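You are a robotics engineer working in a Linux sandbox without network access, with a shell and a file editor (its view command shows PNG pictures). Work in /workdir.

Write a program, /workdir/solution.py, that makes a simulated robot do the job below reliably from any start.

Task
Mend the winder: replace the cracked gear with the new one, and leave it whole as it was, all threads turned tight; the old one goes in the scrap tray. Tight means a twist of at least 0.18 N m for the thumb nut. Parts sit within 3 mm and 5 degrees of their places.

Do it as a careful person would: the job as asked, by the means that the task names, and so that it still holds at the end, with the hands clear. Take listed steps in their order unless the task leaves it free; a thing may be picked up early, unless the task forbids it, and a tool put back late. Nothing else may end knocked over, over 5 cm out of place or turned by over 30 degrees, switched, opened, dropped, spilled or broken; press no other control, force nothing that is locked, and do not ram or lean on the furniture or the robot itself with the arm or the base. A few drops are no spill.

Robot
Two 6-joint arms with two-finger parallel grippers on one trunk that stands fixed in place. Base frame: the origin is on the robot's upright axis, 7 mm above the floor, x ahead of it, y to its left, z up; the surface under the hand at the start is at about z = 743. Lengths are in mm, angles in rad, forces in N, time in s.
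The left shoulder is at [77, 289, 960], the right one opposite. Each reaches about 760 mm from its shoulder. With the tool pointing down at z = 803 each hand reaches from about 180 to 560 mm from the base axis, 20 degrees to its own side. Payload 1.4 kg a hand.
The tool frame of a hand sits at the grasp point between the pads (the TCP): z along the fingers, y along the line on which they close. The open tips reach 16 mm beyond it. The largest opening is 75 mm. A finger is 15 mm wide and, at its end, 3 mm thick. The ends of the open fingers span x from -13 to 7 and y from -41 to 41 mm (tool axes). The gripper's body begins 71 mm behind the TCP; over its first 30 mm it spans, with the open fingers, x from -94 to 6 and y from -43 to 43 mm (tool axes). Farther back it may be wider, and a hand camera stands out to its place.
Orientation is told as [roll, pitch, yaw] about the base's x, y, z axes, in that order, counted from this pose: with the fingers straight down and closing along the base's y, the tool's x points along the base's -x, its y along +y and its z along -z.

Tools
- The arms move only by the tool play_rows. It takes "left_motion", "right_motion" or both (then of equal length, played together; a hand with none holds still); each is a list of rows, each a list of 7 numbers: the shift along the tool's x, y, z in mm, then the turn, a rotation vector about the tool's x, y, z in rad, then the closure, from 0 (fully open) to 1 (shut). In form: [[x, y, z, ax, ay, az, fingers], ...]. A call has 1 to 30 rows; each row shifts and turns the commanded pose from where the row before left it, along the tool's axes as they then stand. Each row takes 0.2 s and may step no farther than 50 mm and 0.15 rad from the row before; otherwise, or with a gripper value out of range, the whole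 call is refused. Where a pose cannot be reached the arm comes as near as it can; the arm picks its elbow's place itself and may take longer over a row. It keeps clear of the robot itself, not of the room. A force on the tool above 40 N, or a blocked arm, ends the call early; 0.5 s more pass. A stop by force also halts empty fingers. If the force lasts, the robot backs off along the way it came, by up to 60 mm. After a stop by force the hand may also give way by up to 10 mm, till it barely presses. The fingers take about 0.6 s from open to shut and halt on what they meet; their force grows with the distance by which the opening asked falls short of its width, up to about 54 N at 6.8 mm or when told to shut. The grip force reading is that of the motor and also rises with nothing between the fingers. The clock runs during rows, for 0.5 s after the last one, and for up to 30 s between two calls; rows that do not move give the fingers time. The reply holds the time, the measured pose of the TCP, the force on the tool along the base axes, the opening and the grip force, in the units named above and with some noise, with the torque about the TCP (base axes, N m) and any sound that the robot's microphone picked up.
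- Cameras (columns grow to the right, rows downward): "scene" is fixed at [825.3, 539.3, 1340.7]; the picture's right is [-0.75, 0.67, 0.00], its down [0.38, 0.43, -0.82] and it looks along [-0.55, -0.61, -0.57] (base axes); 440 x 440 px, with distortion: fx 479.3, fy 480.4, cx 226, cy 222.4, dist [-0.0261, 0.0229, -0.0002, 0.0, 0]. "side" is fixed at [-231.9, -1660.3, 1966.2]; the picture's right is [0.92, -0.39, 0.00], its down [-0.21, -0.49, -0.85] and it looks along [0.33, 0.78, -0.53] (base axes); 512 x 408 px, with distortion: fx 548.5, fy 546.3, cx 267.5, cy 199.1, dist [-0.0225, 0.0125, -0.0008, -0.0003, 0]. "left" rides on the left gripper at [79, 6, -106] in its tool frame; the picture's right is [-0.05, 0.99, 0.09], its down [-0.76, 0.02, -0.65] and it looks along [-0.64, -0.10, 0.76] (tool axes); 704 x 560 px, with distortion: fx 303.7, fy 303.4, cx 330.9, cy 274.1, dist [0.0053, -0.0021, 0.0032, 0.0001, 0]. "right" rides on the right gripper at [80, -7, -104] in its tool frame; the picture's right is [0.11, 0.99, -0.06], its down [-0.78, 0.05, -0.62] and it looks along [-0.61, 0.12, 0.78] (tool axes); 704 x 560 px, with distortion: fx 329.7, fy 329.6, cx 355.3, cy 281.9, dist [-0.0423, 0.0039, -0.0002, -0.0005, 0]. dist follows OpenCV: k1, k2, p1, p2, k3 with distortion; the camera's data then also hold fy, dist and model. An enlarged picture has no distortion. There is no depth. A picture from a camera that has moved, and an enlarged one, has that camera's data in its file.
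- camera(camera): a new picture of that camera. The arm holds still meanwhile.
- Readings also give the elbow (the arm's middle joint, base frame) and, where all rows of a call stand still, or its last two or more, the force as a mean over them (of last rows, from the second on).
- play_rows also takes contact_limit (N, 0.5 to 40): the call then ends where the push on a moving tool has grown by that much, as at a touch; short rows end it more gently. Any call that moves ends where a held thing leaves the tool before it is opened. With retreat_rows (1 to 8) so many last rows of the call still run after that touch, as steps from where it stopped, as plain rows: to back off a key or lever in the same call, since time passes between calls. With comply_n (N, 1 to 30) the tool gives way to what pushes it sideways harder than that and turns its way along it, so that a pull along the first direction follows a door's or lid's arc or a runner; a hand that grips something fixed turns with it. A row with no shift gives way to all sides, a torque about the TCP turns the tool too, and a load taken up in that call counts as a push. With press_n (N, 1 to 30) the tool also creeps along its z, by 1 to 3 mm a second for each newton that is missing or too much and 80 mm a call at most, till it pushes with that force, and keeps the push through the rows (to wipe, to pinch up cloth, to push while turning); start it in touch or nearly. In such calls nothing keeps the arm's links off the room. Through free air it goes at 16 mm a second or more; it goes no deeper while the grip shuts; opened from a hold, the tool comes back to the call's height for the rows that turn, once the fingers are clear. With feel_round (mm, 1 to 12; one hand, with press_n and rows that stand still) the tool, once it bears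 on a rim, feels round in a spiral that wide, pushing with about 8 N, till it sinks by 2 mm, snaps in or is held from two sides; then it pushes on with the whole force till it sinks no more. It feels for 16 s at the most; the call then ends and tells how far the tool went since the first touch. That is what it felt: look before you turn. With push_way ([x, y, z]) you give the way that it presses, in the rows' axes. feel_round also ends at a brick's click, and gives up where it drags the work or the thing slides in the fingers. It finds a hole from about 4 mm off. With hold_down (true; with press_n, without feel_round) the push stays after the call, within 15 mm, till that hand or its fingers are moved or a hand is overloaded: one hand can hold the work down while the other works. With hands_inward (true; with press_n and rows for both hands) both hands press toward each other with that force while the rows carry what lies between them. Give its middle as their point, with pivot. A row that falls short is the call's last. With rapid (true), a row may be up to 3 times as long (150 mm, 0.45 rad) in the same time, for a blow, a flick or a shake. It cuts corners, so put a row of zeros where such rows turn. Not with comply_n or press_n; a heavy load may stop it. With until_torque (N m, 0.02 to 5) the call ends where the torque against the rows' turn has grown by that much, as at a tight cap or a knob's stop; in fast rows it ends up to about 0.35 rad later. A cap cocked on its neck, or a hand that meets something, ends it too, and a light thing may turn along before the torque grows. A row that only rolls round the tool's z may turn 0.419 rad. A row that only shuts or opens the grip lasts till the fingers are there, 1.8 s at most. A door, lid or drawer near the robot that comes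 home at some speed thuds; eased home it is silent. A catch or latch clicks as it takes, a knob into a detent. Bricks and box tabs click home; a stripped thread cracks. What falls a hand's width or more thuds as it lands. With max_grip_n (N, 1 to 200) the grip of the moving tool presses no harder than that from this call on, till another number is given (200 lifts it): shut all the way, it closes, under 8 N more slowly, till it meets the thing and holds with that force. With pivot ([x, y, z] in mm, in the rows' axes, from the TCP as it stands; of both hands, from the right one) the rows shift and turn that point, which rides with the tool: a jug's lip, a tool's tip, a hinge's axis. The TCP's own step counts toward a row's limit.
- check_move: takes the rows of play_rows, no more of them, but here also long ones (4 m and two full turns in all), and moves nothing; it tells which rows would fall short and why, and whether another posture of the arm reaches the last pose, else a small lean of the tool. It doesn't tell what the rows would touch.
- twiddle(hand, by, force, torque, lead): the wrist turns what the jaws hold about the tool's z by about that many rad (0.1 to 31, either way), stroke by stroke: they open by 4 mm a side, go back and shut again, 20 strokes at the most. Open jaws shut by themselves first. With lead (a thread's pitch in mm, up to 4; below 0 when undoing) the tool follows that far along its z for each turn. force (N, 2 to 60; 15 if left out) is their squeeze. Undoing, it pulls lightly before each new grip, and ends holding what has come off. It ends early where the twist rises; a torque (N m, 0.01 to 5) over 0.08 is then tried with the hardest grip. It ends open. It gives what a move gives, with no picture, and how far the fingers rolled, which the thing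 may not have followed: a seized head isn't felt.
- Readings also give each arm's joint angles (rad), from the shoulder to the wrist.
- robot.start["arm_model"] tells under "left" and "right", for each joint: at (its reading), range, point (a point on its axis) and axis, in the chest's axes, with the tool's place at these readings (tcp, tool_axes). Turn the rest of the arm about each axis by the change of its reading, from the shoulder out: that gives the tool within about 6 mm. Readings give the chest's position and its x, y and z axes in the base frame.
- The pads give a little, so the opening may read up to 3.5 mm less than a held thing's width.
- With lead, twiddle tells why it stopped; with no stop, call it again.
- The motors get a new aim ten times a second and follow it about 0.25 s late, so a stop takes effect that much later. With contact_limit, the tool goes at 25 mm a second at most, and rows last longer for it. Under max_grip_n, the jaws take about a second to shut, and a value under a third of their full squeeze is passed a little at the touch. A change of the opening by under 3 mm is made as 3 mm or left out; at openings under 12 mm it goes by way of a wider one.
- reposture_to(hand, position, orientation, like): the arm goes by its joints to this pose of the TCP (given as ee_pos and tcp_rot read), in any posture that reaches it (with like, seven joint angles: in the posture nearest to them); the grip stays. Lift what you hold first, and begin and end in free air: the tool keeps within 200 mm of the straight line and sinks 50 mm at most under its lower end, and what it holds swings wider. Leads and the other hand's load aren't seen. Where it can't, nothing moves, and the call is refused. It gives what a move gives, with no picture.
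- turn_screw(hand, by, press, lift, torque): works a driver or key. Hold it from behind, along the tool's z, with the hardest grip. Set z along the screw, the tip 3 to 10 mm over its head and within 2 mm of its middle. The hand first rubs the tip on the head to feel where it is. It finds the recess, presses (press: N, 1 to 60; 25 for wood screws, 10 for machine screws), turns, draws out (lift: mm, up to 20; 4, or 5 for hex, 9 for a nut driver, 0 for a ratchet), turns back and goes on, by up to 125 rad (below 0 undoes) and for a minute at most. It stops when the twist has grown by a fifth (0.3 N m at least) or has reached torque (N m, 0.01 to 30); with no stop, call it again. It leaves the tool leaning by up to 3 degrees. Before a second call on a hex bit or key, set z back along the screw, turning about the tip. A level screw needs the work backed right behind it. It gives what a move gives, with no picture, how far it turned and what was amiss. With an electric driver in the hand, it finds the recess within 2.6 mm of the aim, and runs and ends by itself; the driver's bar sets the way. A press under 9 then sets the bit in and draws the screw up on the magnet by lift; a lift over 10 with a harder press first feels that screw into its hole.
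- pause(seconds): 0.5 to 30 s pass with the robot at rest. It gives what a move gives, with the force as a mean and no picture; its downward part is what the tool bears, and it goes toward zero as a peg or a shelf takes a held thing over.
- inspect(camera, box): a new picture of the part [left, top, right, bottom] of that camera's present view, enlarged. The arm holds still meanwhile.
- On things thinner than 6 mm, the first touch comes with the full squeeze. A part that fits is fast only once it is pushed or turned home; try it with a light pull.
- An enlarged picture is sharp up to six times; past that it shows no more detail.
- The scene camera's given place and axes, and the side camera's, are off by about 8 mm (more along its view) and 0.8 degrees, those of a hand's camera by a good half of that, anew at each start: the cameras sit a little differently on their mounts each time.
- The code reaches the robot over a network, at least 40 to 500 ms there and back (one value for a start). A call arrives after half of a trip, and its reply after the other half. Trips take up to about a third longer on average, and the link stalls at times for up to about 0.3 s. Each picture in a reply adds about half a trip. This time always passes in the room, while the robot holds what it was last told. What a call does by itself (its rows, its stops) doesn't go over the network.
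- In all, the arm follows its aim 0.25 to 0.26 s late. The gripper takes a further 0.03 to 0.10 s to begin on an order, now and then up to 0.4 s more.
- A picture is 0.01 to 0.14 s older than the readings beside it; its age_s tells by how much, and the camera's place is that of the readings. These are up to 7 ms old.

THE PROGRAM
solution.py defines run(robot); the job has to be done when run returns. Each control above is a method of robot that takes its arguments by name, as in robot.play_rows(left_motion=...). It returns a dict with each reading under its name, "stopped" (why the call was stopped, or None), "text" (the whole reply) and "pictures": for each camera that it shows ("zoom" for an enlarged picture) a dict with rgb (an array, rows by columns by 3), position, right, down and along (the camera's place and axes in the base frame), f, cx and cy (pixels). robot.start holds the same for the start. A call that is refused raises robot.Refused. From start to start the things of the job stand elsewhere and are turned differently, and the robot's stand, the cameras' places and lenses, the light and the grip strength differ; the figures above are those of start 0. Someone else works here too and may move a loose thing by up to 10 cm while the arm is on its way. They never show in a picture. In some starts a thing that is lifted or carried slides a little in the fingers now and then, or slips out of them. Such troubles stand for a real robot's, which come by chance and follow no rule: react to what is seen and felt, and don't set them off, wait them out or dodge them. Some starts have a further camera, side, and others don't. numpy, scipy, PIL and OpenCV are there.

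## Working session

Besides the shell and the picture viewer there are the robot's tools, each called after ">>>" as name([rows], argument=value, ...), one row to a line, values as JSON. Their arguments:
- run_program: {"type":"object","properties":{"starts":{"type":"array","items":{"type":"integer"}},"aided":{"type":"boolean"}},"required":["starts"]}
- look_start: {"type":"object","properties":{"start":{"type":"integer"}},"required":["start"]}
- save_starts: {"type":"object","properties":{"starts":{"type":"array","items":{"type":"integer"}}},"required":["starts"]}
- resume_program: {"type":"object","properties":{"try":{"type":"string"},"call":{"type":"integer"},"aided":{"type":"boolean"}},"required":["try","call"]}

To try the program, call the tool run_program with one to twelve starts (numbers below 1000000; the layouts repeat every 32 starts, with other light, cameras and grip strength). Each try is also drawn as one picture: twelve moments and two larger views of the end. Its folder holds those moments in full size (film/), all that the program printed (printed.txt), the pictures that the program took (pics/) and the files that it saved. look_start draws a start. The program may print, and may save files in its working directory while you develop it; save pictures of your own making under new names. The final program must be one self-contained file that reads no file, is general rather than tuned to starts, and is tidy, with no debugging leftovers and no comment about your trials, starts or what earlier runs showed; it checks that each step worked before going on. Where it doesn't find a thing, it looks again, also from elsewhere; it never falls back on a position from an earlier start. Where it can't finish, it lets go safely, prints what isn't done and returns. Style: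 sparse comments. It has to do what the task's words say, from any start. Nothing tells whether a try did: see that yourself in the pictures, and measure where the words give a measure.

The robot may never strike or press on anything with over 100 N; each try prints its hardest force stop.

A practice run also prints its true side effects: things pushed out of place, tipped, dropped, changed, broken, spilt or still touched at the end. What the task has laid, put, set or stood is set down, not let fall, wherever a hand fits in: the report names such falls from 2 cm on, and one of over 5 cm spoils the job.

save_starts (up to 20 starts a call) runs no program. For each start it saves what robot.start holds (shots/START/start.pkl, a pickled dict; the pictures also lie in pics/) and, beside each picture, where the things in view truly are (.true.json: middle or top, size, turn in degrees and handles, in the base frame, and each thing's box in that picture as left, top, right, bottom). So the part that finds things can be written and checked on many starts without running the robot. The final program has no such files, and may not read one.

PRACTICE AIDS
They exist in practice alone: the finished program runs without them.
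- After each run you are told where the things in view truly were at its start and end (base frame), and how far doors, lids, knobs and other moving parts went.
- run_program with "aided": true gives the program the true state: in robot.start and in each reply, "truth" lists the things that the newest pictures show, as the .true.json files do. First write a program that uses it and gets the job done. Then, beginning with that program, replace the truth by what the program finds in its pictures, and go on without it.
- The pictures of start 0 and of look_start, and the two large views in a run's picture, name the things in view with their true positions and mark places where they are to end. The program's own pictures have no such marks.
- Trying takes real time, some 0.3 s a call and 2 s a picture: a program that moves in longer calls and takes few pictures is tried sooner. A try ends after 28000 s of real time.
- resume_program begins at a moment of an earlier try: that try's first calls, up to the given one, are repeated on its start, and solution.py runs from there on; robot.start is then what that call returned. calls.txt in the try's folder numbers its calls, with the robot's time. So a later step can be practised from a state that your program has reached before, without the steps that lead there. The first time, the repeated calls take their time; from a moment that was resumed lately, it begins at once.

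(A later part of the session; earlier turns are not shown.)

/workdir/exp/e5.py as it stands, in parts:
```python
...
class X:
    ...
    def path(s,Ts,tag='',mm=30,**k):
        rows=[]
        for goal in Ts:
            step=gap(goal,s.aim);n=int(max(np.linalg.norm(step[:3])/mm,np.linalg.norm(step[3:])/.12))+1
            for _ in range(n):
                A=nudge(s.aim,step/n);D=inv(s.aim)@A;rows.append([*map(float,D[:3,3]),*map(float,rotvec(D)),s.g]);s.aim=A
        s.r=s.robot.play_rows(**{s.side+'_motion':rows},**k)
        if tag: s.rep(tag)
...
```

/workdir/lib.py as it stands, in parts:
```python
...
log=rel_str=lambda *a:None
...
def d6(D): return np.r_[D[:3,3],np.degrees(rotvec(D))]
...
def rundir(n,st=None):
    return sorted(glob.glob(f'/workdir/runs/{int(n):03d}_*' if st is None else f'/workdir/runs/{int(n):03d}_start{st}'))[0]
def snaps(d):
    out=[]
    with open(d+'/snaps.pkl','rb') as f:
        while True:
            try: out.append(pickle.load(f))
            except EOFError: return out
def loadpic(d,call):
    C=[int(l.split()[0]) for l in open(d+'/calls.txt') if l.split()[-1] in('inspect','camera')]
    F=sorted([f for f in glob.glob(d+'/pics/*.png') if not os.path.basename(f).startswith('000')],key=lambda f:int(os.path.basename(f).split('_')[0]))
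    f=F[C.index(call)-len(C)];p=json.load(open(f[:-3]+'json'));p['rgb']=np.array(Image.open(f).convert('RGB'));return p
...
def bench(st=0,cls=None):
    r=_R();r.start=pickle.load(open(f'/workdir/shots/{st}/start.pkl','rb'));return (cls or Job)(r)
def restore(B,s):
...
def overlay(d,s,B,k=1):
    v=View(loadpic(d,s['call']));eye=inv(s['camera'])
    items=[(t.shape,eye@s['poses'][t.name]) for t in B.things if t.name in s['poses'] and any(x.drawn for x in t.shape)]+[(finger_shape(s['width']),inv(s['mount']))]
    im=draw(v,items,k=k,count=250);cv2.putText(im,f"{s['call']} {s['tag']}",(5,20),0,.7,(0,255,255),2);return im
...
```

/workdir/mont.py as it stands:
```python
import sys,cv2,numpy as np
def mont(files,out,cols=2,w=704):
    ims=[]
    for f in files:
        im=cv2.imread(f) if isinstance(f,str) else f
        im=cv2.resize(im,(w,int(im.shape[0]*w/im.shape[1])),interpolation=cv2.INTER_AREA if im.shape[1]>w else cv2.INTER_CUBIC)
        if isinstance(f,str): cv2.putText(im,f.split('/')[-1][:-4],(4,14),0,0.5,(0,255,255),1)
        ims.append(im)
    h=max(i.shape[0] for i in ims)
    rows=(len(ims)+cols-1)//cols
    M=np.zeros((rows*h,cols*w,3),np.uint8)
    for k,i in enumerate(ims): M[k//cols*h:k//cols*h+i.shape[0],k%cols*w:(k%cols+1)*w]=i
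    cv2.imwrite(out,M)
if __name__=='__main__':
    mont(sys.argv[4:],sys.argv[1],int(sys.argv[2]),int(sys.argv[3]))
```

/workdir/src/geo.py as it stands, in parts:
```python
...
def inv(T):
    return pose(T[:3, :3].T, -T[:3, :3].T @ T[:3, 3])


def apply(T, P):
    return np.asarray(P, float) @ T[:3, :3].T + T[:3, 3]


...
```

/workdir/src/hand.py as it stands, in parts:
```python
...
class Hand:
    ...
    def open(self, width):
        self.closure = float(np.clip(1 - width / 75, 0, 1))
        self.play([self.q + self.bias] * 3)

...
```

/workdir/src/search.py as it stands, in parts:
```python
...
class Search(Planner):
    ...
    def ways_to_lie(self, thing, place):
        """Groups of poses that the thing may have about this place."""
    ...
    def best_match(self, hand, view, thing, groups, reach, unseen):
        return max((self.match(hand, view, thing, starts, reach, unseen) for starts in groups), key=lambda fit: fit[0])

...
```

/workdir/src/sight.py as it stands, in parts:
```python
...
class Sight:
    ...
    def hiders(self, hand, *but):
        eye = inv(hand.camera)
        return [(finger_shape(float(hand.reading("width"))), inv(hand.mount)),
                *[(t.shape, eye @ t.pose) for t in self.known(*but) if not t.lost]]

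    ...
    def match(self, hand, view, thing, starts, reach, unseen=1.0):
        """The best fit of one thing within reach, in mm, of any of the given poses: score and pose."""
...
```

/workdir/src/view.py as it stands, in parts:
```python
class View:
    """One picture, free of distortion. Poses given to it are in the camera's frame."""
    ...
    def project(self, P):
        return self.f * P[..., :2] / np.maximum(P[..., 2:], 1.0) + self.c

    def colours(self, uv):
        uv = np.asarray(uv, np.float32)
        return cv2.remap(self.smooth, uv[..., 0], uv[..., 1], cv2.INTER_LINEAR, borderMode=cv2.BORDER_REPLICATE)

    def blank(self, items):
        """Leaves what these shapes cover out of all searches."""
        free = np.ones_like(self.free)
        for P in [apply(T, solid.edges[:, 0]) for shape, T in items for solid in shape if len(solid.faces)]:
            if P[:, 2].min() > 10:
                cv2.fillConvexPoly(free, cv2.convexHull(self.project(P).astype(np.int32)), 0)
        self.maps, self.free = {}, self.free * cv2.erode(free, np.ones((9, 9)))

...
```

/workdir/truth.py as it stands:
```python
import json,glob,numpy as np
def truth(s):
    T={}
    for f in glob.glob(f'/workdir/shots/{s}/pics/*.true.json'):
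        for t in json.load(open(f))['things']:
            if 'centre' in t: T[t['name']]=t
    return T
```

View /tmp/m.png

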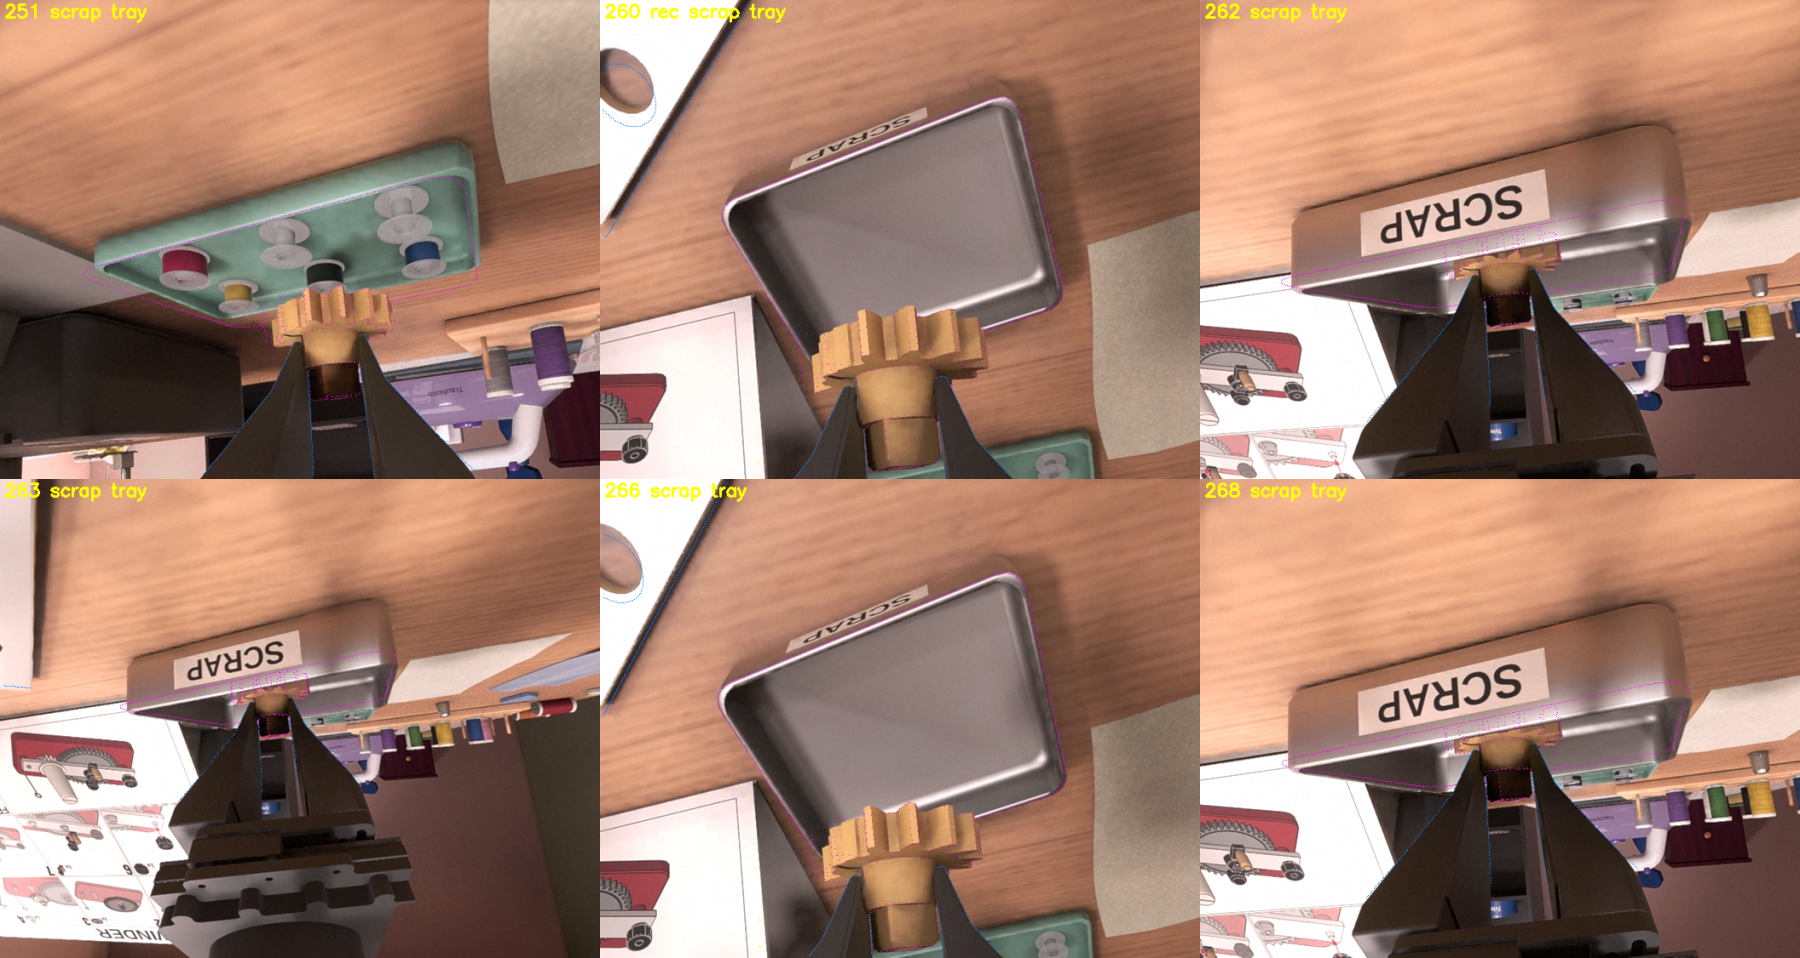

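```bash
cd /workdir && grep -v LEARN runs/031_start205/log.txt | awk -F'[][]' '$2>=488 && $2<=512' | grep -E "turn|NUT|MISHAP|TWIST|TEXT|winder" | cut -c1-170 | head -16; for s in 225 227; do grep -v LEARN runs/031_start$s/log.txt | grep -B1 "MISHAP" | head -1| cut -c1-170; done; grep -v LEARN runs/031_start205/log.txt | grep -B2 "MISHAP the crank" | cut -c1-170
cat > /tmp/t14.py <<'EOF'
from lib import *
import re
out=[];ims=[]
for d in sorted(glob.glob('/workdir/runs/02[4-9]_*')+glob.glob('/workdir/runs/03*')):
    if not os.path.exists(d+'/log.txt'): continue
    st=int(d.split('start')[-1]);B=None
    for l in open(d+'/log.txt'):
        m=re.match(r'\[(\d+)\] recognise scrap tray ([\d.]+)',l)
        if m:
            c=int(m[1]);B=B or bench(st%32);s=[s for s in snaps(d) if s['call']>=c][0];h=restore(B,s)
            if float(m[2])<.62: out.append(f'({st}:{m[2]})');continue
            v=View(loadpic(d,c));P=np.array([[(x,y,10) for x in range(-50,51,10) for y in range(-30,31,10)]])
            r,g,b=v.colours(v.project(apply(inv(h.camera)@B.tray.pose,P)))[0].T
            out.append(f'{st}:{m[2][1:]}/{100*np.median((g-r)/(g+r+20)):.0f}')
print(' '.join(out))
d=rundir(31,207);B=bench(15)
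mont([overlay(d,s,B) for s in snaps(d) if s['call'] in (24,26)]+[overlay(rundir(31,205),s,B) for s in snaps(rundir(31,205)) if 503<=s['call']<=512][:2],'/tmp/m.png',4,450)
EOF
./py /tmp/t14.py | head
```

```text
[488] turn -3.2 True [-2.99 -3.41 -0.94] 3.09 [0.1 -0.01 0.07] [1.8 -4.7 0.7]
[490] turn 3.18 True [4.23 1.03 -1.74] -3.106 [0.01 0.04 -0.05] [2. -1.8 0.1]
[494] NUT HEIGHT 1.2983100269308352
[496] turn -3.2 True [-5.96 -5.3 -1.05] 3.09 [-0.01 -0.04 0.02] [0.9 -1.9 0.9]
[498] turn 3.19 True [5.44 6.59 -2.59] -3.094 [-0.04 0.01 -0.01] [-0.6 1.2 -0.9]
[502] NUT HEIGHT -0.412460756406972
[504] TEXT play_rows ['stopped in row 19 (left hand): the held thing left the tool; the commanded pose is now the measured one']
[504] turn -3.2 False [-2.51 -21.91 -2.64] -2.41 [0.07 -0.02 -0.02] [-0.4 -0.3 -0.3]
[507] turn 1.1 True [4.49 5.49 -3.33] 0.983 [0.1 -0.08 -0.98] [2.8 -7.1 0.7]
[509] MISHAP the winder isn't where it was
[510] TEXT play_rows ['stopped in row 7 (left hand): the held thing left the tool; the commanded pose is now the measured one']
[362] LOOK right thumb nut False M 0.04 [15.3 1.5 -0.1 -0.1 0.1 0.7] [-41.5 -108.6 -0.1] y-99.7 t0.4 TRUE [28 -102 0] y-70 t0
[360] LOOK left thumb nut False M 0.05 [20.9 19.4 0.7 -0. -0.1 0.1] [-195.5 -20.6 -1.6] y-82.6 t0.6 TRUE [-287 -29 0] y-59 t0
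[577] LOOK left scrap tray True M 0.84 [-2. -2.8 -1.4 -0.3 -0.5 0.7] [-256.6 -6.3 0.3] y176.2 t0.3 TRUE [-257 -8 0] y-3 t0
[580] LOOK right crank False M 0.04 [14.7 -6.5 0.3 0. 0. -2.4] [356.4 45.4 2.7] y-55.0 t0.5 TRUE [414 86 0] y-53 t0
[580] MISHAP the crank isn't where it was
65:.88/-0 66:.86/-7 68:.88/2 69:.88/-4 70:.87/-4 71:.87/-3 72:.77/-3 73:.86/-5 74:.84/-5 76:.86/-3 77:.78/-1 79:.86/-6 101:.87/-3 102:.85/-0 103:.87/2 106:.87/-4 107:.74/-6 108:.8/-2 110:.86/-3 70:.87/-4 71:.86/-3 96:.86/-7 97:.86/-4 99:.85/-3 128:.88/-5 129:.87/-4 130:.85/-6 131:.87/-6 132:.86/-2 134:.86/-2 136:.87/-3 137:.85/-8 140:.88/-2 141:.85/0 143:.83/-1 141:.86/0 160:.87/-8 161:.88/1 162:.88/-1 163:.88/-2 164:.87/-0 166:.86/-0 168:.77/-7 169:.84/-7 171:.78/-5 172:.88/-5 175:.9/-1 164:.87/-0 171:.78/-5 192:.88/-4 193:.84/-3 194:.84/-4 195:.88/-5 197:.9/-7 197:.9/-7 198:.87/-3 199:.86/-3 200:.88/-5 202:.86/-5 206:.81/-8 171:.76/-5 (193:0.3) 193:.85/-3 198:.87/-3 206:.8/-8 196:.88/-2 201:.9/0 203:.84/-7 (204:0.06) (204:0.1) (204:0.03) (204:0.03) (204:0.01) 204:.89/-7 205:.88/1 207:.76/6 207:.84/-6 225:.89/-0 227:.89/-2 230:.87/-7 231:.87/-3 234:.89/-5 235:.82/-5
```

View /tmp/m.png

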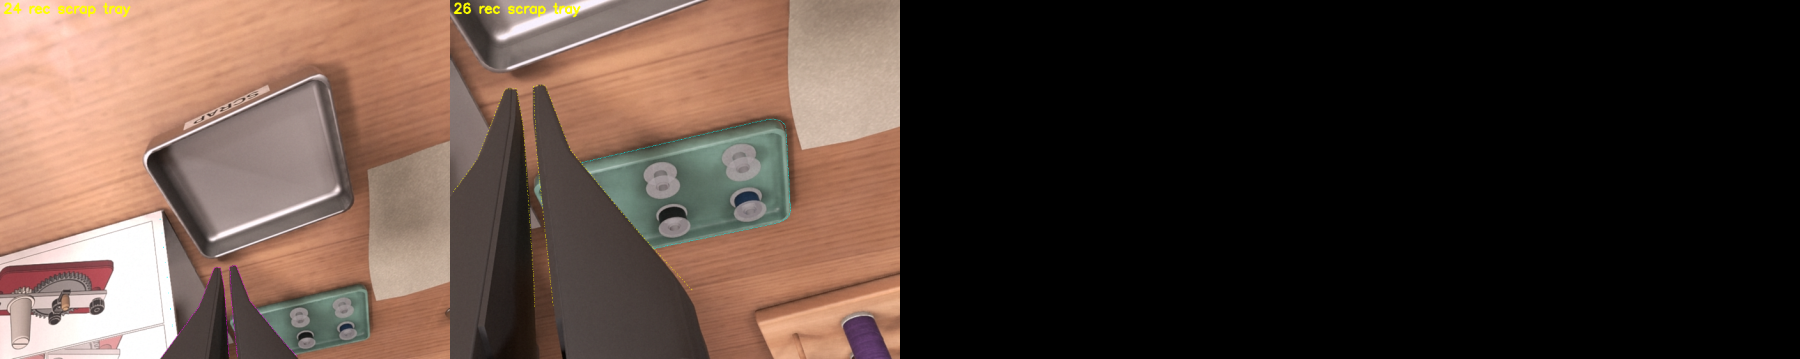

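```bash
cd /workdir && cat > /tmp/t15.py <<'EOF'
from lib import *
d=rundir(31,207);B=bench(15)
s=[s for s in snaps(d) if s['call']==24][0];h=restore(B,s)
print(d6(inv(B.base.pose)@B.leaflet.pose)); t=s['truth']['leaflet'];print(apply(inv(B.base.pose),t['centre']))
place=apply(B.base.pose,(-279,157,0));ims=[]
for bl in (1,0):
    v=View(loadpic(d,24))
    v.blank(B.hiders(h,B.tray,*[B.leaflet][bl:]))
    print(B.best_match(h,v,B.tray,B.ways_to_lie(B.tray,place),35,.3)[0])
    if bl: ims.append((v.rgb[...,::-1]*(.4+.6*v.free[...,None])).astype(np.uint8))
d=rundir(31,205)
mont(ims+[np.ascontiguousarray(loadpic(d,c)['rgb'][...,::-1]) for c in (502,508,509)],'/tmp/m.png',4,450)
EOF
./py /tmp/t15.py | head; grep -v LEARN runs/031_start205/log.txt | awk -F'[][]' '$2>=499 && $2<=570' | cut -c1-200 | head -24; grep stroke runs/031_start205/log.txt; grep -l "left the tool" runs/0[23]*/log.txt | while read f; do grep -A1 "TEXT.*left the tool" $f | grep turn | cut -c1-100; done
```

```text
[ -7.53 144.78   0.     0.     0.    -3.89]
[ -6.34 239.44 134.67]
0.86055868816481
0.2786210279527834
[499] LOOK left thumb nut True W 0.78 [0.5 -0.9 0.2 0. -0.3 -0. ] M 0.58 [-0.1 0.1 -1.6 -0.3 0.4 -1.5] [-102. 0. 40.7] y0.0 t0.0 TRUE [-102 0 41] y161 t0
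[499] reach miss [2.32 3.05 -1.47 0.82 0.12 -0.11]
[502] LOOK left thumb nut True W 0.79 [0.2 0.5 0.1 0.1 -0.1 0.1] M 0.59 [-0. 0.1 -0.2 -0.3 0.4 -3.7] [-102. 0. 40.6] y0.0 t0.0 TRUE [-102 0 41] y161 t0
[502] reach miss [0.6 1.63 -1.21 0.13 -0.07 0.46]
[502] NUT HEIGHT -0.412460756406972
[504] SLIP 1288.6
[504] TEXT play_rows ['stopped in row 19 (left hand): the held thing left the tool; the commanded pose is now the measured one']
[504] turn -3.2 False [-2.51 -21.91 -2.64] -2.41 [0.07 -0.02 -0.02] [-0.4 -0.3 -0.3]
[507] turn 1.1 True [4.49 5.49 -3.33] 0.983 [0.1 -0.08 -0.98] [2.8 -7.1 0.7]
[509] MISHAP the winder isn't where it was
[510] SLIP 1299.5
[510] TEXT play_rows ['stopped in row 7 (left hand): the held thing left the tool; the commanded pose is now the measured one']
[515] LOOK right winder False W 0.24 [5.7 3.2 2.2 -1.7 0.4 -0.3] [0. 0. 0.] y0.0 t0.0 TRUE [391 -113 753] y-64 t0
[517] LOOK right winder False W 0.41 [-1.2 0.7 -0.1 -0.3 -0.2 0.9] [0. 0. 0.] y0.0 t0.0 TRUE [391 -113 753] y-64 t0
[518] LOOK right winder True W 0.75 [-0. -0.1 0.7 -0. -0. 0. ] [0. 0. 0.] y0.0 t0.0 TRUE [391 -113 753] y-64 t0
[521] LOOK left scrap tray True M 0.81 [-0. -1.6 -2.1 -0.5 -0.3 -0.1] [-256.9 -4. -0.4] y175.4 t0.1 TRUE [-257 -4 0] y-4 t0
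[522] LOOK left cracked gear True M 0.55 [1.6 -3. -1.9 -0.2 -0.1 -0.3] [-256.5 -0.3 4.5] y40.5 t0.2 TRUE [-258 2 4] y41 t0
[525] LOOK left thumb nut True W 0.77 [-0.6 -0.7 -0.1 0.1 -0.4 0.4] M 0.63 [0. 0.2 -0.3 -0.1 0.1 -0.1] [-102. 0. 40.3] y0.0 t0.0 TRUE [-102 1 41] y112 t0
[525] reach miss [-0.39 -1.09 28.39 -0.18 -0.01 0.87]
[528] LOOK left thumb nut True W 0.78 [-0.7 -0. 0.1 0.1 -0.3 0.1] M 0.61 [0.1 0.2 -0. -0.2 0.5 1.1] [-102. 0. 40.3] y0.0 t0.0 TRUE [-102 1 41] y112 t0
[528] reach miss [0.18 -0.59 0.68 -0.31 0.06 0.66]
[530] TEXT play_rows ['stopped in row 4 (left hand): the torque grew by the amount asked; the commanded pose is now the measured one']
[530] turn -3.2 False [0.14 0.01 -0.66] -0.244 [-0.14 -0.01 -0.12] [3.2 -1.1 -0.2]
[533] turn -1.09 True [-0.88 1.2 -3.02] -1.08 [-0.05 -0.05 0.03] [-0.7 1.6 0.1]
[99] stroke left -1.6 1.6 0.0
[357] turn -3.2 False [20.35 -2.59 -1.34] -2.142 [-0.01 -0.01 -0.06] [1.4 0.4 -1.1]
[464] turn -3.2 False [10.99 -15.83 -1.12] -1.655 [-0.09 -0.02 -0.1 ] [-5.7 5.4 -1.2]
[504] turn -3.2 False [-2.51 -21.91 -2.64] -2.41 [0.07 -0.02 -0.02] [-0.4 -0.3 -0.3]
```

View /tmp/m.png

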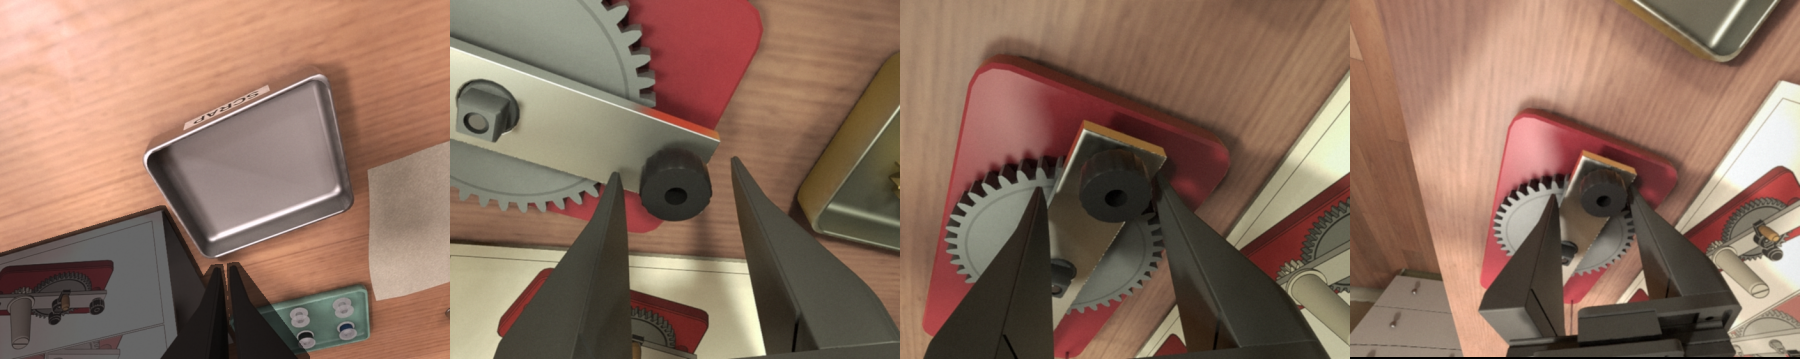

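```bash
cd /workdir && wc -l src/*.py && cat build.sh
```

```text
    82 src/dev.py
    80 src/geo.py
   219 src/hand.py
   436 src/job.py
    63 src/kin.py
    77 src/mesh.py
   251 src/plan.py
   270 src/search.py
    77 src/shapes.py
   192 src/sight.py
    83 src/things.py
   197 src/view.py
  2027 total
#!/bin/bash
# build.sh            -> final program (log lines stripped);  build.sh exp/x.py -> dev build with that run()
cd /workdir/src
cat geo.py kin.py mesh.py view.py shapes.py hand.py things.py sight.py plan.py search.py job.py > ../solution.py
cd ..
if [ -n "$1" ]; then cat src/dev.py "$@" >> solution.py; else sed -i -E '/^ +log\(/d' solution.py; fi
python3 -m py_compile solution.py && wc -l solution.py
```

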